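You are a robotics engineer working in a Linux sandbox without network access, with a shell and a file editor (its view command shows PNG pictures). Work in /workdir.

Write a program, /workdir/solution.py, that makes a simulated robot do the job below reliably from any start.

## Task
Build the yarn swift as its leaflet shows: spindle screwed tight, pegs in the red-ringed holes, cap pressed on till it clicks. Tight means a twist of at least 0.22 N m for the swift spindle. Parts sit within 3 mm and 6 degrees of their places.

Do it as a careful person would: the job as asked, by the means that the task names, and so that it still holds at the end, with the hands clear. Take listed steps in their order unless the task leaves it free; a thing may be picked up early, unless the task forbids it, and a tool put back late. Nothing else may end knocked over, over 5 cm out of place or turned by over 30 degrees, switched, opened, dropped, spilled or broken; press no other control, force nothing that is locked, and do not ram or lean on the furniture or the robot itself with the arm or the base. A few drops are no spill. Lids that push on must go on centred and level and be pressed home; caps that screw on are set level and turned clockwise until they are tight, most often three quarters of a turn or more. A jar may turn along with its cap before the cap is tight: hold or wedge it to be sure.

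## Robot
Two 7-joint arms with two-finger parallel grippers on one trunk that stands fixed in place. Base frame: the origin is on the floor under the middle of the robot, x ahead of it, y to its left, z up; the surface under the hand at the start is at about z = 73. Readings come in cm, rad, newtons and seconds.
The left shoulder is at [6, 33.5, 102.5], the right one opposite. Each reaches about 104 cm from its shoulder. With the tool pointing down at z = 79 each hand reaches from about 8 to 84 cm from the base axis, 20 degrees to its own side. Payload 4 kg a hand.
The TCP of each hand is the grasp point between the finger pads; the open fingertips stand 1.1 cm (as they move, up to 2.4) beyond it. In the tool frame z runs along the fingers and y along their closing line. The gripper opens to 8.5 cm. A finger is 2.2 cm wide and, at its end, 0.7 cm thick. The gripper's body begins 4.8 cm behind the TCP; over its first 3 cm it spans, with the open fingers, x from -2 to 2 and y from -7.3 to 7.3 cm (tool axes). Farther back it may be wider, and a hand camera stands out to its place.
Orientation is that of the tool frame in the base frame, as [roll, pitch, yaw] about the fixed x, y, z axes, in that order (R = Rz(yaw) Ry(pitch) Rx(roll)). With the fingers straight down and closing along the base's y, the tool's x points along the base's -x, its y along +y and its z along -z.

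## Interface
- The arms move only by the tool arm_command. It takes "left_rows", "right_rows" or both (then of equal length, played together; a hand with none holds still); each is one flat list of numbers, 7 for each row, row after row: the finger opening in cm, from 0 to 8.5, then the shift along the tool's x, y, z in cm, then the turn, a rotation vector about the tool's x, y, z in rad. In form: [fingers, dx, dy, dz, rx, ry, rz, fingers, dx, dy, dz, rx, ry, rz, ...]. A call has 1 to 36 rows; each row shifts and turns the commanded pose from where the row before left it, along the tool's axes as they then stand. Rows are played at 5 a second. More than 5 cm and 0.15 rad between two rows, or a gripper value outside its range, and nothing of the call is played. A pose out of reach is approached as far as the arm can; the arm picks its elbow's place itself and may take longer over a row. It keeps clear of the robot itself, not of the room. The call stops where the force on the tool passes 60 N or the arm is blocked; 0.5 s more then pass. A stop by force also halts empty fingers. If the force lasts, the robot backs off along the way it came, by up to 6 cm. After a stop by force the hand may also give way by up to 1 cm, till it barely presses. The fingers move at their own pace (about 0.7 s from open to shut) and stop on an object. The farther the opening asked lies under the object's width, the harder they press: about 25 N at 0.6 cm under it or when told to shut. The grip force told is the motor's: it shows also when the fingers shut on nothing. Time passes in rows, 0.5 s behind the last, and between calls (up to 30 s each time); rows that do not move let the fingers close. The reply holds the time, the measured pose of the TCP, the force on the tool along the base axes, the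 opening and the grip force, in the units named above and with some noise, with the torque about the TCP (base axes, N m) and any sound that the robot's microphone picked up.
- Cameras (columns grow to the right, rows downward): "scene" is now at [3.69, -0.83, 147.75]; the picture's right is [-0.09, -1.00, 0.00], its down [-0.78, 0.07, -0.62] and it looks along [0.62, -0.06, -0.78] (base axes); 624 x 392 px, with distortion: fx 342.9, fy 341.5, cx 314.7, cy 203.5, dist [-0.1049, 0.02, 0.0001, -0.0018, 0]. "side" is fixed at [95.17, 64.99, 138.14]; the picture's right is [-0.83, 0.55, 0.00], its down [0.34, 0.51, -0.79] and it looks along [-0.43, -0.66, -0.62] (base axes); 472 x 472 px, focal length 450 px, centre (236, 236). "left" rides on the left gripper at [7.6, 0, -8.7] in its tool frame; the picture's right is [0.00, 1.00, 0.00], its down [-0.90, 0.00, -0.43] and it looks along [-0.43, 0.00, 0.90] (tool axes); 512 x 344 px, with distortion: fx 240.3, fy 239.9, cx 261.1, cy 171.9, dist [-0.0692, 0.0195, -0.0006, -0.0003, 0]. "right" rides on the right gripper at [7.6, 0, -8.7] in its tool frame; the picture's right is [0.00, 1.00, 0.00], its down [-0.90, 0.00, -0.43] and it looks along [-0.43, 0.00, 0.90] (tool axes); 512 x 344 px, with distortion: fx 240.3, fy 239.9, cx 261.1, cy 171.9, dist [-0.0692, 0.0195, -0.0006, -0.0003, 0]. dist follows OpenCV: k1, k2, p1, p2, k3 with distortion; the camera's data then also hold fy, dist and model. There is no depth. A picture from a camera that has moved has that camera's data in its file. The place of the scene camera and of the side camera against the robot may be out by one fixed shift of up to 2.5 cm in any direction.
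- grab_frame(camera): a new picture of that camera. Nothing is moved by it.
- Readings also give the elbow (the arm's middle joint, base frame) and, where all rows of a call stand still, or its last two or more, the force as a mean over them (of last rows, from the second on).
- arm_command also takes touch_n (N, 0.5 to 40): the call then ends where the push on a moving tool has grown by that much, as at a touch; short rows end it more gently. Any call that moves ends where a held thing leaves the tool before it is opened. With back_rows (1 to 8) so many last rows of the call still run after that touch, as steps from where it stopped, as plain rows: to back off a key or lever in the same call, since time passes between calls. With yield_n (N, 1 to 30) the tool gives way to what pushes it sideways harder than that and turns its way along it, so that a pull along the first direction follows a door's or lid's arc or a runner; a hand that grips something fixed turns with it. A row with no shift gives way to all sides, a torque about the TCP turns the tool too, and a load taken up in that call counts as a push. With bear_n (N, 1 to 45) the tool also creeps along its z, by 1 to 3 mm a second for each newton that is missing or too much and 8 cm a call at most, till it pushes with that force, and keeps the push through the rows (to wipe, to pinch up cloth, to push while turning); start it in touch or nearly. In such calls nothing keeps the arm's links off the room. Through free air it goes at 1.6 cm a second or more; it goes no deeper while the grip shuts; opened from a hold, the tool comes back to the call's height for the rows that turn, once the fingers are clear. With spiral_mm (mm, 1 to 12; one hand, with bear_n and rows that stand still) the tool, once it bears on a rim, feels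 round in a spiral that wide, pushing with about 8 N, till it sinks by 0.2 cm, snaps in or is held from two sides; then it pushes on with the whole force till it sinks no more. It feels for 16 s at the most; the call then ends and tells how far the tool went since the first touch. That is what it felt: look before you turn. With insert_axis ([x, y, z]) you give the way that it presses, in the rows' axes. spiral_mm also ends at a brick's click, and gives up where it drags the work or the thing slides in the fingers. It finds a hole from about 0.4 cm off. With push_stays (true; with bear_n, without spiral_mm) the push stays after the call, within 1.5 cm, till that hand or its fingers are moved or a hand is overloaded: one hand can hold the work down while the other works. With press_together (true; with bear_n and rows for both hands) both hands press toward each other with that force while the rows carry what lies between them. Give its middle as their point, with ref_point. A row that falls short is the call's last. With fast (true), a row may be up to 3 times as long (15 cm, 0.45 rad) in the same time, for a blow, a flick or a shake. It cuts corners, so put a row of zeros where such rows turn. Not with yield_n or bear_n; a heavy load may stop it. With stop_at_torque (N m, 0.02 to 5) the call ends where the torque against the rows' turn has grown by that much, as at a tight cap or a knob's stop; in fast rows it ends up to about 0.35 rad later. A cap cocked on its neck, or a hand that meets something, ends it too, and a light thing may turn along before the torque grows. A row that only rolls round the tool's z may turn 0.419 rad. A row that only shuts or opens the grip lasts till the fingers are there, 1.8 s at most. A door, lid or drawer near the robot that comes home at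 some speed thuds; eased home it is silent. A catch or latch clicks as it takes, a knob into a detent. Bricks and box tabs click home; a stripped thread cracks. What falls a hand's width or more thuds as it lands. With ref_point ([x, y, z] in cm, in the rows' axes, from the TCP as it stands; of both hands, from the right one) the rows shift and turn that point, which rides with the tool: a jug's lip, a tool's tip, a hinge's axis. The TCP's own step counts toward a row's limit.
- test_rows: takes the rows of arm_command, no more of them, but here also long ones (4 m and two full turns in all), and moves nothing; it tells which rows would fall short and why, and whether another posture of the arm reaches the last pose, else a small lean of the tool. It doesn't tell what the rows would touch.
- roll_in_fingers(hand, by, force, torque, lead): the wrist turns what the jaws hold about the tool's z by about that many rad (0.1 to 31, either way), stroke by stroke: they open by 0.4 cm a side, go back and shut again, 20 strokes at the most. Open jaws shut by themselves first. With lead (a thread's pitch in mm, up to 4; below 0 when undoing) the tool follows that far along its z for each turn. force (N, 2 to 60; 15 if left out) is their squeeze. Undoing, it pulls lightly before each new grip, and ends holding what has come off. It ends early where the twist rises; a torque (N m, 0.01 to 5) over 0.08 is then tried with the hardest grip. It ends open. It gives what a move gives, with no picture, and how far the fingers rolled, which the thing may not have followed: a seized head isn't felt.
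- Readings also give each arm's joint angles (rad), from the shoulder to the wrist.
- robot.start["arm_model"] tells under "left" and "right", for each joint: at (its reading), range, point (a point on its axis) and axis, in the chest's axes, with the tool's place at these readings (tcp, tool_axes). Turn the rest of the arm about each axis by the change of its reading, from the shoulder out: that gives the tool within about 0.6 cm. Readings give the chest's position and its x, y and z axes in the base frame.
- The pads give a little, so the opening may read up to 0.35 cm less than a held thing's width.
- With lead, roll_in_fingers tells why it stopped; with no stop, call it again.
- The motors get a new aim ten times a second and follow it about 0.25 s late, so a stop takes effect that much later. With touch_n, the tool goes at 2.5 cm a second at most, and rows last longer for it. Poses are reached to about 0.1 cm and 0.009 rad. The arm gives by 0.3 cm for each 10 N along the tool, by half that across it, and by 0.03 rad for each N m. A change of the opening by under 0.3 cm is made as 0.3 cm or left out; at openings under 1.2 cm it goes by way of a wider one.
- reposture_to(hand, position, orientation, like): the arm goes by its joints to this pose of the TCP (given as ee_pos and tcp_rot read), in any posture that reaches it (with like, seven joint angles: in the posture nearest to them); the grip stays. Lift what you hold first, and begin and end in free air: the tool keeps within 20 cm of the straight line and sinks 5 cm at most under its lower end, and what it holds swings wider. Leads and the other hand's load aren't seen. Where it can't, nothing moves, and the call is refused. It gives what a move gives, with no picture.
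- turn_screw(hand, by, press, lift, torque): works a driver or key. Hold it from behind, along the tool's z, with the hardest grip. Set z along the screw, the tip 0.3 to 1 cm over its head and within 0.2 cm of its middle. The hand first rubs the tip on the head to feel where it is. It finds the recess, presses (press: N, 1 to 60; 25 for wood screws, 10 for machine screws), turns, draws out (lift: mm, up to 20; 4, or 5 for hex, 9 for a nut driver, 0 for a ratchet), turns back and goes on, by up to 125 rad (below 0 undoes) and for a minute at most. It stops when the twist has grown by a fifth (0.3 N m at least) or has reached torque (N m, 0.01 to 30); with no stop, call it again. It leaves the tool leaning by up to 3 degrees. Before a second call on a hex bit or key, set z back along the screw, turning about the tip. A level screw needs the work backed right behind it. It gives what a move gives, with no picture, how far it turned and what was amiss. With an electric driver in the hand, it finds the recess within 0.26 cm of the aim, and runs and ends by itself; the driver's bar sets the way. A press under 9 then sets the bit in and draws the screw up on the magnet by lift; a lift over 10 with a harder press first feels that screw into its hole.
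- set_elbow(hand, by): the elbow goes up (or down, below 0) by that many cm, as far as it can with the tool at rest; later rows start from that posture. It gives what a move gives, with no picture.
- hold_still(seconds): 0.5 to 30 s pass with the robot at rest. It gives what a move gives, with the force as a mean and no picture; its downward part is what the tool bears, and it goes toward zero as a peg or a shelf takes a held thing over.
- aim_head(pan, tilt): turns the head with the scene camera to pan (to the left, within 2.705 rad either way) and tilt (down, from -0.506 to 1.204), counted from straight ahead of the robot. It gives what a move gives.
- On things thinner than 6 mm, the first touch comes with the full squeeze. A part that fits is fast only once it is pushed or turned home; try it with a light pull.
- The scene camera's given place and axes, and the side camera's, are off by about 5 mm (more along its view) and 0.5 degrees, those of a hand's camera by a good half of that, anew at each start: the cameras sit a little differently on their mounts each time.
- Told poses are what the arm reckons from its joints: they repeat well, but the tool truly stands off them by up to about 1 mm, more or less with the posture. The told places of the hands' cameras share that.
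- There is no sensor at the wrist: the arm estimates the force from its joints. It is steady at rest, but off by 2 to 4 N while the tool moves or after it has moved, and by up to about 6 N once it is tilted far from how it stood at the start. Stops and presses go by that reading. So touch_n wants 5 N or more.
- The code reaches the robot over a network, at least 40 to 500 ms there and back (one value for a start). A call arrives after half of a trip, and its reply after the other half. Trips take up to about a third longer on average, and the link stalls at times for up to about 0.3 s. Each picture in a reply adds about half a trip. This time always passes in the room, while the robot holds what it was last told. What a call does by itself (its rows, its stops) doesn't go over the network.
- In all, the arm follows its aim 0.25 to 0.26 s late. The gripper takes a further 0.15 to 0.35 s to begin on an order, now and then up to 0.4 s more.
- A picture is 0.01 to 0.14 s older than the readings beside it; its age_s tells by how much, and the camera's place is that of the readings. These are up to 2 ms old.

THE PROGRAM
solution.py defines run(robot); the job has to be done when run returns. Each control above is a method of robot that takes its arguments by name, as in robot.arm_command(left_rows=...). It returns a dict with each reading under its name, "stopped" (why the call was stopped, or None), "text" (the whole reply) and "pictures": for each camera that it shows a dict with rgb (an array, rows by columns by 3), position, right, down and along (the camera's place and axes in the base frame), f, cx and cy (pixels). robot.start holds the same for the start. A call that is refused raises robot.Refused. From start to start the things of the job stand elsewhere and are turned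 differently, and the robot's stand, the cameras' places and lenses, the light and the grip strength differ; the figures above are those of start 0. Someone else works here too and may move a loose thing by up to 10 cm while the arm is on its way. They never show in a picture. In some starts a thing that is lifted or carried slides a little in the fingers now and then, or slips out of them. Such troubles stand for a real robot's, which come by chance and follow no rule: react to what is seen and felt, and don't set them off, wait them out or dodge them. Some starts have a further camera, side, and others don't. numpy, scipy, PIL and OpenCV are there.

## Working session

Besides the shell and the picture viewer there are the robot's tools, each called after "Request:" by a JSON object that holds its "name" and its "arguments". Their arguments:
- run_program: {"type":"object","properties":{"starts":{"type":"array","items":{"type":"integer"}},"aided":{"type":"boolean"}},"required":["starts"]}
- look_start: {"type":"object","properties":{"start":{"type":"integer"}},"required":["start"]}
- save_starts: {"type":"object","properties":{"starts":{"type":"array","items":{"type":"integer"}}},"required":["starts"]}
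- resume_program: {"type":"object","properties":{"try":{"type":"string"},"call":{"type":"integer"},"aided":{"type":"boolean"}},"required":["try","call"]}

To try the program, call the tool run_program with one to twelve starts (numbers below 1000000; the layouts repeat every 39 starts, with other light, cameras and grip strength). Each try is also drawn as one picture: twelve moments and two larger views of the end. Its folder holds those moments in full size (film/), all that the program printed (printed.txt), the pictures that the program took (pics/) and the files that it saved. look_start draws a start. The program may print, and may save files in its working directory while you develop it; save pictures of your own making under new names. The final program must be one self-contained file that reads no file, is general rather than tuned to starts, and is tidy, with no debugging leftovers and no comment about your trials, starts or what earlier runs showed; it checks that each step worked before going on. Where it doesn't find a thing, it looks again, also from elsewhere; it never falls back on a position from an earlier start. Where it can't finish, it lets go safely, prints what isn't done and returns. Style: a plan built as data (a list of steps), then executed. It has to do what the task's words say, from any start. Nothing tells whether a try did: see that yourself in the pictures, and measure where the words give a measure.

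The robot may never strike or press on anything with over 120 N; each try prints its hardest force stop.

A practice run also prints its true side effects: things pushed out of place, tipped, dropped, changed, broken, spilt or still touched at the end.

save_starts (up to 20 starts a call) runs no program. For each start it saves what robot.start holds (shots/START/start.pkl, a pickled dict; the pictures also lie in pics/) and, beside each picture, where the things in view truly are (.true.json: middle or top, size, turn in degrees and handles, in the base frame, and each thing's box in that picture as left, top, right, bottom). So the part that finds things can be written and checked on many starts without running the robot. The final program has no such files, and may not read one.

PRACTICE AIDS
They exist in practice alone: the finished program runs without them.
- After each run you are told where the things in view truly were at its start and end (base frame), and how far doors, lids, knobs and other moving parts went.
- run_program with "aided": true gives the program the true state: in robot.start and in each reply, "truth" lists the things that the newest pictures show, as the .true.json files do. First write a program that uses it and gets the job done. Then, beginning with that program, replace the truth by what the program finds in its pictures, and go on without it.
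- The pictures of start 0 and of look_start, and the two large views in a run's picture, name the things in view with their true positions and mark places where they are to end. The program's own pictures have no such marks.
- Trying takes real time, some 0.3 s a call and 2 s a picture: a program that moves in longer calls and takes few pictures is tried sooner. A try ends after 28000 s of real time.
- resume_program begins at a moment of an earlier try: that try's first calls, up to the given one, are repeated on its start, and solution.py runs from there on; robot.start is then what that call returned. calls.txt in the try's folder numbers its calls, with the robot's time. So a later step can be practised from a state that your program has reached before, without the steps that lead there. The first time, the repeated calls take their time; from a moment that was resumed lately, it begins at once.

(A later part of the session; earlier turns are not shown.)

Request:
{"name": "run_program", "arguments": {"starts": [50,51,52,53,54,55,56,57,58,59,60,61]}}

```text
start 50: the program ran to its end; ended at 1075 s after 343 calls; force stops 0; side effects: none; picture: runs/027_start50/film.png
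truly, at the start (base frame, cm): swift foot middle [75.1, -17.2, 74.9], turned -65.0 degrees; short cross bar middle [71.7, 14.8, 74.9], turned 17.0 degrees; white nylon washer middle [64.5, 23.3, 74.9], turned -90.0 degrees; dark swift arm middle [54.5, 10.3, 74.7], turned -90.0 degrees; pale swift arm middle [54.6, -33.7, 74.7], turned -90.0 degrees; skein peg middle [69.6, -36.7, 78.9], turned -90.0 degrees; skein peg middle [69.6, -45.7, 78.9], turned -90.0 degrees; skein peg middle [77.6, -36.7, 78.9], turned -90.0 degrees; skein peg middle [77.6, -45.7, 78.9], turned -90.0 degrees; swift spindle middle [75.7, 30.4, 76.0], turned 80.0 degrees; red spindle cap middle [75.7, -41.7, 75.2], turned -125.0 degrees
truly, at the end (base frame, cm): swift foot middle [68.5, 3.9, 74.9], turned 0.0 degrees; short cross bar middle [68.5, 4.0, 74.9], turned -89.0 degrees; white nylon washer middle [68.4, 3.9, 79.5], turned -92.0 degrees; dark swift arm middle [68.4, 3.9, 80.5], turned 46.0 degrees; pale swift arm middle [68.4, 3.9, 80.5], turned -45.0 degrees; skein peg middle [58.7, -6.1, 84.7], turned -34.0 degrees; skein peg middle [58.5, 13.8, 84.7], turned 69.0 degrees; skein peg middle [78.2, 14.0, 84.7], turned -70.0 degrees; skein peg middle [78.3, -5.9, 84.7], turned -63.0 degrees; swift spindle middle [68.5, 3.9, 78.4], turned 132.0 degrees; red spindle cap middle [68.5, 3.9, 82.8], turned -65.0 degrees; red jumper middle [67.5, -72.4, 75.3], its own corners (two of the hem, then the upper outer ends) [[64.4, -66.2, 73.3], [76.4, -81.1, 73.3], [67.9, -79.6, 76.5], [64.7, -70.5, 73.1]], the middle of its top edge [73.8, -72.4, 73.4], 18% lying open
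spindle (fit): the spindle is not where it was
peg 4 (fit): the peg 4 is not where it was
peg 4 (fit): the peg 4 does not show anywhere
peg 4 (fit): the right hand did not get there (stopped in row 11 (right hand): the held thing left the tool; the commanded pose is now the measured one)
sim time 1074.5 calls 343

start 51: the program ran to its end; ended at 907 s after 326 calls; force stops 0; side effects: none; picture: runs/027_start51/film.png
truly, at the start (base frame, cm): swift foot middle [55.7, 7.7, 74.9], turned -87.0 degrees; short cross bar middle [71.7, 25.1, 74.9], turned 112.0 degrees; white nylon washer middle [55.4, 31.9, 74.9], turned -90.0 degrees; dark swift arm middle [45.4, 18.8, 74.7], turned -90.0 degrees; pale swift arm middle [48.6, -23.4, 74.7], turned 82.0 degrees; skein peg middle [60.5, -28.1, 78.9], turned -90.0 degrees; skein peg middle [60.6, -37.1, 78.9], turned -90.0 degrees; skein peg middle [68.5, -28.1, 78.9], turned -90.0 degrees; skein peg middle [68.6, -37.1, 78.9], turned -90.0 degrees; swift spindle middle [52.7, 37.9, 76.0], turned -44.0 degrees; red spindle cap middle [75.3, -20.2, 75.2], turned 51.0 degrees; green work board middle [69.5, -3.1, 74.4], turned -90.0 degrees
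truly, at the end (base frame, cm): swift foot middle [59.8, 1.9, 74.9], turned -91.0 degrees; short cross bar middle [59.9, 1.9, 74.9], turned -1.0 degrees; white nylon washer middle [59.8, 1.9, 79.5], turned -108.0 degrees; dark swift arm middle [59.9, 1.9, 80.5], turned -46.0 degrees; pale swift arm middle [59.9, 1.9, 80.5], turned 43.0 degrees; skein peg middle [69.5, -8.2, 84.7], turned -79.0 degrees; skein peg middle [50.2, 12.1, 84.7], turned -45.0 degrees; skein peg middle [70.1, 11.5, 84.7], turned -77.0 degrees; skein peg middle [49.6, -7.6, 84.7], turned 137.0 degrees; swift spindle middle [59.8, 1.9, 78.4], turned 157.0 degrees; red spindle cap middle [59.8, 1.9, 82.8], turned 77.0 degrees; red jumper middle [57.5, -62.4, 75.3], its own corners (two of the hem, then the upper outer ends) [[54.4, -56.2, 73.3], [66.4, -71.1, 73.3], [57.9, -69.6, 76.5], [54.7, -60.5, 73.1]], the middle of its top edge [63.8, -62.4, 73.4], 18% lying open
cross bar (fit): the cross bar did not come up (stopped in row 5 (left hand): the held thing left the tool; the commanded pose is now the measured one)
peg 4 (fit): the right hand did not get there (stopped in row 10 (right hand): the held thing left the tool; the commanded pose is now the measured one)
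sim time 906.6 calls 326

start 52: the program ran to its end; ended at 767 s after 295 calls; force stops 0; side effects: none; picture: runs/027_start52/film.png
truly, at the start (base frame, cm): swift foot middle [72.4, -16.2, 74.9], turned 145.0 degrees; short cross bar middle [77.5, 9.3, 74.9], turned 56.0 degrees; white nylon washer middle [63.3, 22.7, 74.9], turned -89.0 degrees; dark swift arm middle [53.5, 9.5, 74.7], turned -89.0 degrees; pale swift arm middle [54.2, -34.5, 74.7], turned -89.0 degrees; skein peg middle [69.2, -37.2, 78.9], turned -89.0 degrees; skein peg middle [69.3, -46.2, 78.9], turned -89.0 degrees; skein peg middle [77.2, -37.1, 78.9], turned -89.0 degrees; skein peg middle [77.3, -46.1, 78.9], turned -89.0 degrees; swift spindle middle [69.2, 29.7, 76.0], turned -91.0 degrees; red spindle cap middle [58.7, -37.6, 75.2], turned -14.0 degrees; red jumper middle [67.5, -72.4, 75.3], its own corners (two of the hem, then the upper outer ends) [[64.4, -66.2, 73.3], [76.4, -81.1, 73.3], [67.9, -79.6, 76.5], [64.7, -70.5, 73.1]], the middle of its top edge [73.8, -72.4, 73.4], 18% lying open
truly, at the end (base frame, cm): swift foot middle [68.5, -13.2, 74.9], turned 91.0 degrees; short cross bar middle [68.5, -13.2, 74.9], turned 1.0 degrees; white nylon washer middle [68.5, -13.2, 79.5], turned -101.0 degrees; dark swift arm middle [68.5, -13.2, 80.5], turned -44.0 degrees; pale swift arm middle [68.5, -13.2, 80.5], turned 47.0 degrees; skein peg middle [58.4, -3.6, 84.7], turned -57.0 degrees; skein peg middle [78.6, -22.9, 84.7], turned -76.0 degrees; skein peg middle [58.9, -23.4, 84.7], turned -60.0 degrees; skein peg middle [78.1, -3.0, 84.7], turned -71.0 degrees; swift spindle middle [68.5, -13.2, 78.4], turned -112.0 degrees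; red spindle cap middle [68.5, -13.2, 82.8], turned 0.0 degrees; red jumper middle [67.5, -72.4, 75.3], its own corners (two of the hem, then the upper outer ends) [[64.4, -66.2, 73.3], [76.4, -81.1, 73.3], [67.9, -79.6, 76.5], [64.7, -70.5, 73.1]], the middle of its top edge [73.8, -72.4, 73.4], 18% lying open
sim time 766.6 calls 295

start 53: the program ran to its end; ended at 880 s after 302 calls; force stops 0; side effects: none; picture: runs/027_start53/film.png
truly, at the start (base frame, cm): swift foot middle [39.2, -7.1, 74.9], turned 88.0 degrees; short cross bar middle [44.6, 24.2, 74.9], turned -174.0 degrees; white nylon washer middle [42.3, 32.3, 74.9], turned -91.0 degrees; dark swift arm middle [28.3, 21.9, 74.7], turned -91.0 degrees; pale swift arm middle [31.7, -24.6, 74.7], turned -91.0 degrees; skein peg middle [46.7, -27.8, 78.9], turned -91.0 degrees; skein peg middle [46.6, -36.8, 78.9], turned -91.0 degrees; skein peg middle [54.7, -27.8, 78.9], turned -91.0 degrees; skein peg middle [54.6, -36.8, 78.9], turned -91.0 degrees; swift spindle middle [34.1, 36.6, 76.0], turned 121.0 degrees; red spindle cap middle [53.3, -19.6, 75.2], turned -117.0 degrees; green work board middle [55.9, -2.9, 74.4], turned -91.0 degrees; yarn swift leaflet middle [75.0, -3.0, 87.2], turned -91.0 degrees; red jumper middle [42.5, -62.4, 75.3], its own corners (two of the hem, then the upper outer ends) [[39.4, -56.2, 73.3], [51.4, -71.1, 73.3], [42.9, -69.6, 76.5], [39.7, -60.5, 73.1]], the middle of its top edge [48.8, -62.4, 73.4], 18% lying open
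truly, at the end (base frame, cm): swift foot middle [45.1, 2.1, 74.9], turned 89.0 degrees; short cross bar middle [45.1, 2.2, 74.9], turned 179.0 degrees; white nylon washer middle [45.1, 2.1, 79.5], turned -103.0 degrees; dark swift arm middle [45.1, 2.2, 80.5], turned -46.0 degrees; pale swift arm middle [45.1, 2.2, 80.5], turned -136.0 degrees; skein peg middle [35.3, 12.2, 84.7], turned -36.0 degrees; skein peg middle [54.8, -7.9, 84.7], turned -59.0 degrees; skein peg middle [35.1, -7.6, 84.7], turned -50.0 degrees; skein peg middle [55.2, 11.9, 84.7], turned -69.0 degrees; swift spindle middle [45.1, 2.1, 78.4], turned -55.0 degrees; red spindle cap middle [45.1, 2.1, 82.8], turned -93.0 degrees; red jumper middle [42.5, -62.4, 75.3], its own corners (two of the hem, then the upper outer ends) [[39.4, -56.2, 73.3], [51.4, -71.1, 73.3], [42.9, -69.6, 76.5], [39.7, -60.5, 73.1]], the middle of its top edge [48.8, -62.4, 73.4], 18% lying open
spindle (fit): the right hand did not get there (stopped in row 10 (right hand): the held thing left the tool; the commanded pose is now the measured one)
sim time 879.9 calls 302

start 54: the program ran to its end; ended at 895 s after 306 calls; force stops 0; side effects: none; picture: runs/027_start54/film.png
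truly, at the start (base frame, cm): swift foot middle [64.0, -16.2, 74.9], turned 99.0 degrees; short cross bar middle [68.0, 11.3, 74.9], turned -123.0 degrees; white nylon washer middle [58.1, 22.6, 74.9], turned -92.0 degrees; dark swift arm middle [47.6, 10.0, 74.7], turned -92.0 degrees; pale swift arm middle [46.1, -34.0, 74.7], turned -92.0 degrees; skein peg middle [61.0, -37.5, 78.9], turned -92.0 degrees; skein peg middle [60.6, -46.5, 78.9], turned -92.0 degrees; skein peg middle [69.0, -37.8, 78.9], turned -92.0 degrees; skein peg middle [68.6, -46.8, 78.9], turned -92.0 degrees; swift spindle middle [71.9, 28.7, 76.0], turned 79.0 degrees; red spindle cap middle [69.0, -53.3, 75.2], turned -48.0 degrees
truly, at the end (base frame, cm): swift foot middle [61.3, -11.9, 74.9], turned 88.0 degrees; short cross bar middle [61.3, -11.9, 74.9], turned 178.0 degrees; white nylon washer middle [61.3, -11.9, 79.5], turned -109.0 degrees; dark swift arm middle [61.3, -11.9, 80.5], turned -48.0 degrees; pale swift arm middle [61.3, -11.9, 80.5], turned -138.0 degrees; skein peg middle [70.6, -22.3, 84.7], turned -95.0 degrees; skein peg middle [51.9, -1.5, 84.7], turned -64.0 degrees; skein peg middle [71.6, -2.5, 84.7], turned -80.0 degrees; skein peg middle [51.0, -21.4, 84.7], turned -50.0 degrees; swift spindle middle [61.3, -11.9, 78.4], turned 16.0 degrees; red spindle cap middle [61.3, -11.9, 82.8], turned -19.0 degrees; red jumper middle [57.5, -72.5, 75.3], its own corners (two of the hem, then the upper outer ends) [[54.4, -66.2, 73.3], [66.4, -81.1, 73.3], [57.9, -79.6, 76.5], [54.7, -70.5, 73.1]], the middle of its top edge [63.8, -72.4, 73.4], 18% lying open
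sim time 894.5 calls 306

start 55: the program ran to its end; ended at 730 s after 278 calls; force stops 0; side effects: none; picture: runs/027_start55/film.png
truly, at the start (base frame, cm): swift foot middle [39.1, -7.1, 74.9], turned 71.0 degrees; short cross bar middle [52.9, 19.5, 74.9], turned 136.0 degrees; white nylon washer middle [39.2, 32.3, 74.9], turned -90.0 degrees; dark swift arm middle [29.2, 19.3, 74.7], turned -90.0 degrees; pale swift arm middle [29.2, -24.7, 74.7], turned -90.0 degrees; skein peg middle [44.2, -27.7, 78.9], turned -90.0 degrees; skein peg middle [44.2, -36.7, 78.9], turned -90.0 degrees; skein peg middle [52.2, -27.7, 78.9], turned -90.0 degrees; skein peg middle [52.2, -36.7, 78.9], turned -90.0 degrees; swift spindle middle [48.5, 38.6, 76.0], turned 81.0 degrees; red spindle cap middle [37.8, -24.8, 75.2], turned -107.0 degrees; green work board middle [53.2, -2.7, 74.4], turned -90.0 degrees; red jumper middle [42.5, -62.4, 75.3], its own corners (two of the hem, then the upper outer ends) [[39.4, -56.2, 73.3], [51.4, -71.1, 73.3], [42.9, -69.6, 76.5], [39.7, -60.5, 73.1]], the middle of its top edge [48.8, -62.4, 73.4], 18% lying open; yarn swift leaflet middle [72.2, -2.7, 87.2], turned -90.0 degrees
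truly, at the end (base frame, cm): swift foot middle [43.3, 2.2, 74.9], turned 90.0 degrees; short cross bar middle [43.3, 2.2, 74.9], turned 180.0 degrees; white nylon washer middle [43.3, 2.2, 79.5], turned -105.0 degrees; dark swift arm middle [43.3, 2.2, 80.5], turned -45.0 degrees; pale swift arm middle [43.3, 2.2, 80.5], turned -135.0 degrees; skein peg middle [33.4, 12.1, 84.7], turned -47.0 degrees; skein peg middle [53.2, -7.7, 84.7], turned -62.0 degrees; skein peg middle [33.4, -7.6, 84.7], turned -59.0 degrees; skein peg middle [53.3, 12.1, 84.7], turned -45.0 degrees; swift spindle middle [43.3, 2.2, 78.4], turned 120.0 degrees; red spindle cap middle [43.3, 2.2, 82.8], turned -92.0 degrees; red jumper middle [42.5, -62.4, 75.3], its own corners (two of the hem, then the upper outer ends) [[39.4, -56.2, 73.3], [51.4, -71.1, 73.3], [42.9, -69.6, 76.5], [39.7, -60.5, 73.1]], the middle of its top edge [48.8, -62.4, 73.4], 18% lying open
sim time 729.6 calls 278

start 56: the program ran to its end; ended at 784 s after 284 calls; force stops 0; side effects: none; picture: runs/027_start56/film.png
truly, at the start (base frame, cm): swift foot middle [66.9, -7.6, 74.9], turned 48.0 degrees; short cross bar middle [76.1, 16.1, 74.9], turned -87.0 degrees; white nylon washer middle [58.8, 21.5, 74.9], turned -88.0 degrees; dark swift arm middle [49.2, 8.2, 74.7], turned -88.0 degrees; pale swift arm middle [50.6, -35.8, 74.7], turned -88.0 degrees; skein peg middle [65.7, -38.3, 78.9], turned -88.0 degrees; skein peg middle [66.0, -47.3, 78.9], turned -88.0 degrees; skein peg middle [73.7, -38.1, 78.9], turned -88.0 degrees; skein peg middle [74.0, -47.1, 78.9], turned -88.0 degrees; swift spindle middle [67.5, 29.2, 76.0], turned -10.0 degrees; red spindle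 cap middle [59.9, -53.9, 75.2], turned 29.0 degrees; red jumper middle [62.5, -72.5, 75.3], its own corners (two of the hem, then the upper outer ends) [[59.4, -66.2, 73.3], [71.4, -81.1, 73.3], [62.9, -79.6, 76.5], [59.7, -70.5, 73.1]], the middle of its top edge [68.8, -72.4, 73.4], 18% lying open; green work board middle [73.9, -13.1, 74.4], turned -88.0 degrees
truly, at the end (base frame, cm): swift foot middle [64.0, 0.7, 74.9], turned 92.0 degrees; short cross bar middle [63.9, 0.8, 74.9], turned 1.0 degrees; white nylon washer middle [64.0, 0.7, 79.5], turned -86.0 degrees; dark swift arm middle [64.0, 0.7, 80.5], turned -43.0 degrees; pale swift arm middle [64.0, 0.7, 80.5], turned -133.0 degrees; skein peg middle [74.2, -8.9, 84.7], turned -77.0 degrees; skein peg middle [53.8, 10.3, 84.7], turned -40.0 degrees; skein peg middle [73.5, 11.0, 84.7], turned -62.0 degrees; skein peg middle [54.5, -9.6, 84.7], turned -37.0 degrees; swift spindle middle [64.0, 0.7, 78.4], turned -175.0 degrees; red spindle cap middle [64.0, 0.7, 82.8], turned 71.0 degrees; red jumper middle [62.5, -72.5, 75.3], its own corners (two of the hem, then the upper outer ends) [[59.4, -66.2, 73.3], [71.4, -81.1, 73.3], [62.9, -79.6, 76.5], [59.7, -70.5, 73.1]], the middle of its top edge [68.8, -72.4, 73.4], 18% lying open
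foot (set out): the foot is not where it was
sim time 784.4 calls 284

start 57: the program did not end by itself; ended at 83 s after 24 calls; force stops 0; side effects: none; picture: runs/027_start57/film.png
truly, at the start (base frame, cm): swift foot middle [69.8, -2.5, 74.9], turned 85.0 degrees; short cross bar middle [66.0, 28.0, 74.9], turned 0.0 degrees; white nylon washer middle [59.5, 38.0, 74.9], turned -90.0 degrees; dark swift arm middle [49.5, 25.0, 74.7], turned -90.0 degrees; pale swift arm middle [59.4, -4.4, 74.7], turned 92.0 degrees; skein peg middle [64.5, -22.0, 78.9], turned -90.0 degrees; skein peg middle [64.5, -31.0, 78.9], turned -90.0 degrees; skein peg middle [72.5, -22.0, 78.9], turned -90.0 degrees; skein peg middle [72.5, -31.0, 78.9], turned -90.0 degrees; swift spindle middle [73.0, 36.8, 76.0], turned 91.0 degrees; red spindle cap middle [57.9, -35.6, 75.2], turned -35.0 degrees; red jumper middle [62.5, -57.4, 75.3], its own corners (two of the hem, then the upper outer ends) [[59.4, -51.2, 73.3], [71.4, -66.1, 73.3], [62.9, -64.6, 76.5], [59.7, -55.5, 73.1]], the middle of its top edge [68.8, -57.4, 73.4], 18% lying open; green work board middle [73.5, 3.0, 74.4], turned -90.0 degrees
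truly, at the end (base frame, cm): swift foot middle [69.8, -2.5, 74.9], turned 85.0 degrees; short cross bar middle [66.0, 28.0, 74.9], turned 0.0 degrees; white nylon washer middle [59.5, 38.0, 74.9], turned -90.0 degrees; dark swift arm middle [49.5, 25.0, 74.7], turned -90.0 degrees; pale swift arm middle [77.6, -16.0, 74.7], turned 90.0 degrees; skein peg middle [64.5, -22.0, 78.9], turned -90.0 degrees; skein peg middle [64.5, -31.0, 78.9], turned -90.0 degrees; skein peg middle [72.5, -22.0, 78.9], turned -90.0 degrees; skein peg middle [72.5, -31.0, 78.9], turned -90.0 degrees; swift spindle middle [73.4, 36.8, 76.0], turned 2.0 degrees; red spindle cap middle [57.9, -35.6, 75.2], turned -35.0 degrees; green work board middle [73.5, 3.0, 74.4], turned -90.0 degrees; yarn swift leaflet middle [92.6, 3.0, 87.2], turned -90.0 degrees

start 58: the program ran to its end; ended at 742 s after 282 calls; force stops 0; side effects: none; picture: runs/027_start58/film.png
truly, at the start (base frame, cm): swift foot middle [70.5, -9.8, 74.9], turned 148.0 degrees; short cross bar middle [69.2, 13.4, 74.9], turned -12.0 degrees; white nylon washer middle [59.5, 28.0, 74.9], turned -90.0 degrees; dark swift arm middle [46.7, 15.7, 74.7], turned -90.0 degrees; pale swift arm middle [49.5, -29.0, 74.7], turned -90.0 degrees; skein peg middle [64.5, -32.0, 78.9], turned -90.0 degrees; skein peg middle [64.5, -41.0, 78.9], turned -90.0 degrees; skein peg middle [72.5, -32.0, 78.9], turned -90.0 degrees; skein peg middle [72.5, -41.0, 78.9], turned -90.0 degrees; swift spindle middle [78.3, 27.1, 76.0], turned -143.0 degrees; red spindle cap middle [74.1, -49.3, 75.2], turned 116.0 degrees
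truly, at the end (base frame, cm): swift foot middle [62.9, -1.8, 74.9], turned 89.0 degrees; short cross bar middle [62.9, -1.8, 74.9], turned -1.0 degrees; white nylon washer middle [62.9, -1.8, 79.5], turned -109.0 degrees; dark swift arm middle [62.9, -1.8, 80.5], turned -47.0 degrees; pale swift arm middle [62.9, -1.8, 80.5], turned -137.0 degrees; skein peg middle [53.3, 8.5, 84.7], turned -60.0 degrees; skein peg middle [72.5, -12.0, 84.7], turned -73.0 degrees; skein peg middle [52.7, -11.3, 84.7], turned -48.0 degrees; skein peg middle [73.2, 7.8, 84.7], turned -67.0 degrees; swift spindle middle [62.9, -1.8, 78.4], turned 106.0 degrees; red spindle cap middle [62.9, -1.8, 82.8], turned 159.0 degrees; red jumper middle [62.5, -67.4, 75.3], its own corners (two of the hem, then the upper outer ends) [[59.4, -61.2, 73.3], [71.4, -76.1, 73.3], [62.9, -74.6, 76.5], [59.7, -65.5, 73.1]], the middle of its top edge [68.8, -67.4, 73.4], 18% lying open
sim time 742.2 calls 282

start 59: the program ran to its end; ended at 739 s after 260 calls; force stops 0; side effects: none; picture: runs/027_start59/film.png
truly, at the start (base frame, cm): swift foot middle [65.1, -2.3, 74.9], turned 178.0 degrees; short cross bar middle [63.5, 23.2, 74.9], turned 49.0 degrees; white nylon washer middle [54.6, 38.1, 74.9], turned -90.0 degrees; dark swift arm middle [44.6, 25.1, 74.7], turned -90.0 degrees; pale swift arm middle [44.4, -18.9, 74.7], turned -90.0 degrees; skein peg middle [59.4, -21.9, 78.9], turned -90.0 degrees; skein peg middle [59.4, -30.9, 78.9], turned -90.0 degrees; skein peg middle [67.4, -21.9, 78.9], turned -90.0 degrees; skein peg middle [67.4, -30.9, 78.9], turned -90.0 degrees; swift spindle middle [66.3, 43.0, 76.0], turned -132.0 degrees; red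 spindle cap middle [59.9, -16.8, 75.2], turned -10.0 degrees; green work board middle [68.5, 3.1, 74.4], turned -90.0 degrees; yarn swift leaflet middle [87.6, 3.0, 87.2], turned -90.0 degrees
truly, at the end (base frame, cm): swift foot middle [59.0, -0.8, 74.9], turned 90.0 degrees; short cross bar middle [59.0, -0.7, 74.9], turned 0.0 degrees; white nylon washer middle [59.1, -0.8, 79.5], turned -119.0 degrees; dark swift arm middle [59.0, -0.8, 80.5], turned -45.0 degrees; pale swift arm middle [59.0, -0.8, 80.5], turned -135.0 degrees; skein peg middle [49.1, 9.1, 84.7], turned -60.0 degrees; skein peg middle [68.9, -10.7, 84.7], turned -86.0 degrees; skein peg middle [49.1, -10.7, 84.7], turned -75.0 degrees; skein peg middle [68.9, 9.1, 84.7], turned -72.0 degrees; swift spindle middle [59.0, -0.8, 78.4], turned 85.0 degrees; red spindle cap middle [59.0, -0.8, 82.9], turned -1.0 degrees; red jumper middle [57.5, -57.4, 75.3], its own corners (two of the hem, then the upper outer ends) [[54.4, -51.2, 73.3], [66.4, -66.1, 73.3], [57.9, -64.6, 76.5], [54.7, -55.5, 73.1]], the middle of its top edge [63.8, -57.4, 73.4], 18% lying open
sim time 738.7 calls 260

start 60: the program ran to its end; ended at 812 s after 275 calls; force stops 0; side effects: none; picture: runs/027_start60/film.png
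truly, at the start (base frame, cm): swift foot middle [66.8, -2.8, 74.9], turned 145.0 degrees; short cross bar middle [70.4, 35.3, 74.9], turned 177.0 degrees; white nylon washer middle [64.5, 28.0, 74.9], turned -90.0 degrees; dark swift arm middle [54.5, 15.0, 74.7], turned -90.0 degrees; pale swift arm middle [53.0, -35.4, 74.7], turned 83.0 degrees; skein peg middle [69.5, -32.0, 78.9], turned -90.0 degrees; skein peg middle [69.5, -41.0, 78.9], turned -90.0 degrees; skein peg middle [77.5, -32.0, 78.9], turned -90.0 degrees; skein peg middle [77.5, -41.0, 78.9], turned -90.0 degrees; swift spindle middle [67.6, 19.4, 76.0], turned 2.0 degrees; red spindle cap middle [60.5, -25.5, 75.2], turned -65.0 degrees
truly, at the end (base frame, cm): swift foot middle [62.8, -9.5, 74.9], turned 90.0 degrees; short cross bar middle [62.8, -9.5, 74.9], turned -180.0 degrees; white nylon washer middle [62.8, -9.6, 79.5], turned -106.0 degrees; dark swift arm middle [62.8, -9.6, 80.5], turned -45.0 degrees; pale swift arm middle [62.8, -9.6, 80.5], turned 45.0 degrees; skein peg middle [52.9, 0.3, 84.7], turned -46.0 degrees; skein peg middle [72.7, -19.5, 84.7], turned -72.0 degrees; skein peg middle [52.9, -19.4, 84.7], turned -61.0 degrees; skein peg middle [72.8, 0.3, 84.7], turned -68.0 degrees; swift spindle middle [62.8, -9.5, 78.4], turned -170.0 degrees; red spindle cap middle [62.8, -9.6, 82.9], turned -66.0 degrees; red jumper middle [67.5, -67.4, 75.3], its own corners (two of the hem, then the upper outer ends) [[64.4, -61.2, 73.3], [76.4, -76.1, 73.3], [67.9, -74.6, 76.5], [64.7, -65.5, 73.1]], the middle of its top edge [73.8, -67.4, 73.4], 18% lying open
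sim time 811.4 calls 275

start 61: the program did not end by itself; ended at 760 s after 259 calls; force stops 0; side effects: none; picture: runs/027_start61/film.png
truly, at the start (base frame, cm): swift foot middle [69.5, 4.0, 74.9], turned 64.0 degrees; short cross bar middle [69.6, 34.1, 74.9], turned -64.0 degrees; white nylon washer middle [59.2, 42.9, 74.9], turned -91.0 degrees; dark swift arm middle [49.1, 30.0, 74.7], turned -91.0 degrees; pale swift arm middle [52.6, -15.0, 74.7], turned 101.0 degrees; skein peg middle [63.5, -17.2, 78.9], turned -91.0 degrees; skein peg middle [63.4, -26.2, 78.9], turned -91.0 degrees; skein peg middle [71.5, -17.3, 78.9], turned -91.0 degrees; skein peg middle [71.4, -26.3, 78.9], turned -91.0 degrees; swift spindle middle [81.0, 33.6, 76.0], turned -142.0 degrees; red spindle cap middle [77.6, -33.3, 75.2], turned 161.0 degrees; green work board middle [72.8, 7.7, 74.4], turned -91.0 degrees; red jumper middle [62.5, -52.4, 75.3], its own corners (two of the hem, then the upper outer ends) [[59.4, -46.2, 73.3], [71.4, -61.1, 73.3], [62.9, -59.6, 76.5], [59.7, -50.5, 73.1]], the middle of its top edge [68.8, -52.4, 73.4], 18% lying open; yarn swift leaflet middle [91.9, 7.4, 87.2], turned -91.0 degrees
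truly, at the end (base frame, cm): swift foot middle [63.6, 5.1, 74.9], turned 90.0 degrees; short cross bar middle [63.6, 5.1, 74.9], turned 0.0 degrees; white nylon washer middle [63.6, 5.1, 79.5], turned -121.0 degrees; dark swift arm middle [63.6, 5.1, 80.5], turned -46.0 degrees; pale swift arm middle [63.6, 5.1, 80.5], turned 45.0 degrees; skein peg middle [53.8, 15.1, 84.7], turned -80.0 degrees; skein peg middle [73.4, -4.9, 84.7], turned -97.0 degrees; skein peg middle [53.7, -4.7, 84.7], turned -55.0 degrees; skein peg middle [73.5, 15.0, 84.7], turned -80.0 degrees; swift spindle middle [63.6, 5.1, 78.4], turned 107.0 degrees; red spindle cap middle [77.6, -33.3, 75.2], turned 161.0 degrees; green work board middle [72.8, 7.7, 74.4], turned -91.0 degrees; red jumper middle [62.5, -52.4, 75.3], its own corners (two of the hem, then the upper outer ends) [[59.4, -46.2, 73.3], [71.4, -61.1, 73.3], [62.9, -59.6, 76.5], [59.7, -50.5, 73.1]], the middle of its top edge [68.8, -52.4, 73.4], 18% lying open; yarn swift leaflet middle [91.9, 7.4, 87.2], turned -91.0 degrees
cap (fit): the cap is not where it was
```

```bash
cd /workdir; ls runs | tail -20; echo; cat runs/027_start57/printed.txt; echo ----; cat runs/027_start57/log.txt | tail -30; echo ----; tail -8 runs/027_start57/calls.txt; ls runs/027_start57
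```

```text
023_start49
024_start40
024_start43
024_start44
024_start45
024_start49
025_start45
026_start46
027_start50
027_start51
027_start52
027_start53
027_start54
027_start55
027_start56
027_start57
027_start58
027_start59
027_start60
027_start61

----
      peg 2      [ 64.5  -31.07  75.45]  -5.2
      peg 3      [ 72.54 -22.08  75.45]  3.5
      peg 4      [ 72.52 -31.09  75.45]  6.2
      washer     [59.52 38.03 74.65]  -0.5
      spindle    [73.05 34.38 75.9 ] [-0.01  1.   -0.  ] -90.5
      cap        [ 57.88 -35.62  73.85]  6.1
set_out foot
set_aside pale arm 
pick pale arm [right cost 2.3 open 5.2]
travel right 
  #15 t62.9 arm_com r n27  p[59.29, -1.87, 81.64] w5.24 F[-0.3, 1.2, 0.2] M[-0.25, -0.18, 0.02] q[0.5, 0.9, 0.2, 1.3, -0.6, 0.9, -1.5] 
  #16 look right pic8
locate pale arm 
     fit1 locate [-0.007  0.015  0.     0.     0.     0.001] pale:278/317
turns_out_reversed pale arm 
     fit2 turns_out_reversed [-0.  0.  0.  0.  0.  0.] pale:278/317
     fit3 turns_out_reversed [-0.001  0.024  0.     0.     0.     0.   ] pale:196/292
  #17 t64.8 arm_com r n2  p[59.31, -1.75, 80.67] w5.24 F[-0.8, -0.9, 0.3] M[0.08, -0.2, 0.07]  
  #18 t67.6 arm_com r n10 {'touch_n': 8} p[59.31, -1.83, 76.65] w5.24 F[-0.9, 0.0, 1.5] M[0.03, -0.24, 0.13] q[0.5, 1.0, 0.2, 1.4, -0.7, 0.8, -1.4] 
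     > right joints allow a turn about the tool's z of: [1.745, -5.585]
  #19 t69.7 arm_com r n1  p[59.31, -1.79, 76.69] w3.01 F[-1.7, 0.6, 5.0] M[-0.26, -0.3, -0.05]  
  #20 t71.6 arm_com r n5  p[59.28, -1.79, 79.58] w3.01 F[0.9, 2.1, -0.6] M[-0.31, -0.02, 0.06]  
set_down right 
travel right 
  #21 t76.4 arm_com r n16  p[77.56, -13.37, 78.66] w3.01 F[-0.1, 1.1, -1.1] M[-0.16, -0.2, 0.15] q[0.2, 1.3, 0.4, 0.4, -0.7, 1.4, -1.6] 
  #22 t79.8 arm_com r n13 {'touch_n': 6} p[77.56, -13.42, 76.69] w3.01 F[0.7, 0.8, 1.5] M[-0.08, -0.09, 0.27] q[0.2, 1.4, 0.4, 0.4, -0.7, 1.4, -1.6] stopped in row 13 (right hand): the force on the tool changed by as much as was asked; the commanded pose now lies on the row's line, as far along as the tool got
     > right joints allow a turn about the tool's z of: [1.396, -4.712] | stopped in row 13 (right hand): the force on the tool changed by as much as was asked; the commanded pose now lies on the row's line, as far along as the tool got
let_go right
  #23 t81.2 arm_com r n1  p[77.56, -13.42, 76.69] w4.03 F[0.4, 0.9, 1.4] M[-0.1, -0.09, 0.29]  
  #24 t83.2 arm_com r n6  p[77.57, -13.42, 81.7] w4.03 F[-1.3, 1.1, 0.2] M[-0.08, -0.27, -0.1]  
----
17 64.8 s arm_command
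18 67.6 s arm_command
19 69.7 s arm_command
20 71.6 s arm_command
21 76.4 s arm_command
22 79.8 s arm_command
23 81.2 s arm_command
24 83.2 s arm_command
calls.txt
film
film.png
fit001_0.jpg
fit002_0.jpg
fit003_0.jpg
log.txt
pics
printed.txt
solution.py
state_14.pkl
```

```bash
cd /workdir; tail -20 runs/027_start61/printed.txt; echo ----; cat runs/027_start61/log.txt | tail -30; echo ----; tail -8 runs/027_start61/calls.txt; ls runs/027_start61 | head -80; wc -l src/*.py
```

```text
cap (fit): the cap is not where it was
----
fit cap
pick cap [right cost 4.4 open 4.8]
travel right 
  #250 t730.8 arm_com r n17  p[76.72, -34.24, 81.4] w4.85 F[-1.2, -0.9, 2.2] M[-0.14, 0.05, -0.07] q[-0.8, 1.3, -1.0, 1.4, 0.6, 0.4, 0.7] 
  #251 look right pic87
locate cap 
     fit59 locate [-0.108 -0.138 -0.     0.    -0.     0.054] cap:14/38
  SETBACK in pick: the cap is not where it was
  SETBACK in fit: the cap is not where it was
recover cap
  #252 t733.2 arm_com l n6  p[64.89, 23.45, 98.71] w8.47 F[0.8, 0.2, -0.7] M[0.14, -0.01, -0.03]  
  #253 t734.5 arm_com r n1  p[76.73, -34.21, 81.42] w6.44 F[-1.5, -0.9, 2.0] M[-0.12, 0.03, -0.07]  
  #254 t736.5 arm_com r n6  p[76.79, -34.23, 86.39] w6.4 F[-0.9, -1.2, 1.8] M[-0.22, 0.0, -0.16]  
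search  
watch right   
  #255 t739.6 arm_com r n6  p[76.78, -34.22, 86.36] w8.51 F[-0.9, -1.3, 1.8] M[-0.22, 0.02, -0.13]  
  #256 look right pic88
find_again foot 
find_again dark arm 
locate dark arm 
     fit60 locate [ 0.051  0.134 -0.037 -0.    -0.    -0.016] [0. 0. 0. 0. 0. 0.] dark:95/118 pale:0/0 peg:0/0 peg:21/28 peg:0/0 peg:0/0
find_again cap 
locate cap 
     fit61 locate [-0.225 -0.17   0.    -0.     0.    -0.137] cap:19/47
     anyhow cap [ 77.7 -33.4  75.1] yaw 92 z [-0.  1.  0.] over False share 0.65 merit 24
watch left   
  #257 t754.3 arm_com l n28  p[63.99, -23.9, 84.79] w8.47 F[0.5, -0.6, -0.5] M[0.24, -0.06, 0.05] q[0.8, 1.0, -0.1, 1.2, 1.2, 0.3, -1.3] 
  #258 look left pic89
find_again foot 
watch left   
----
252 733.2 s arm_command
253 734.5 s arm_command
254 736.5 s arm_command
255 739.6 s arm_command
256 739.8 s grab_frame
257 754.3 s arm_command
258 754.6 s grab_frame
259 760.3 s arm_command
calls.txt
film
film.png
fit001_0.jpg
fit002_0.jpg
fit003_0.jpg
fit004_0.jpg
fit005_0.jpg
fit006_0.jpg
fit007_0.jpg
fit008_0.jpg
fit008_1.jpg
fit009_0.jpg
fit009_1.jpg
fit010_0.jpg
fit010_1.jpg
fit011_0.jpg
fit011_1.jpg
fit012_0.jpg
fit012_1.jpg
fit013_0.jpg
fit014_0.jpg
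fit015_0.jpg
fit016_0.jpg
fit016_1.jpg
fit017_0.jpg
fit017_1.jpg
fit018_0.jpg
fit018_1.jpg
fit019_0.jpg
fit020_0.jpg
fit021_0.jpg
fit021_1.jpg
fit022_0.jpg
fit023_0.jpg
fit023_1.jpg
fit024_0.jpg
fit024_1.jpg
fit025_0.jpg
fit025_1.jpg
fit026_0.jpg
fit027_0.jpg
fit028_0.jpg
fit029_0.jpg
fit029_1.jpg
fit030_0.jpg
fit030_1.jpg
fit031_0.jpg
fit031_1.jpg
fit032_0.jpg
fit033_0.jpg
fit034_0.jpg
fit035_0.jpg
fit035_1.jpg
fit036_0.jpg
fit036_1.jpg
fit037_0.jpg
fit037_1.jpg
fit038_0.jpg
fit039_0.jpg
fit039_1.jpg
fit040_0.jpg
fit040_1.jpg
fit041_0.jpg
fit042_0.jpg
fit042_1.jpg
fit043_0.jpg
fit044_0.jpg
fit044_1.jpg
fit045_0.jpg
fit045_1.jpg
fit046_0.jpg
fit046_1.jpg
fit047_0.jpg
fit048_0.jpg
fit048_1.jpg
fit049_0.jpg
fit050_0.jpg
fit050_1.jpg
fit051_0.jpg
   234 src/a_geometry.py
   120 src/b_kit.py
   201 src/c_vision.py
   328 src/d_finding.py
   215 src/e_arm.py
   302 src/f_planning.py
   462 src/g_cell.py
   391 src/h_job.py
    58 src/i_plan.py
  2311 total
```

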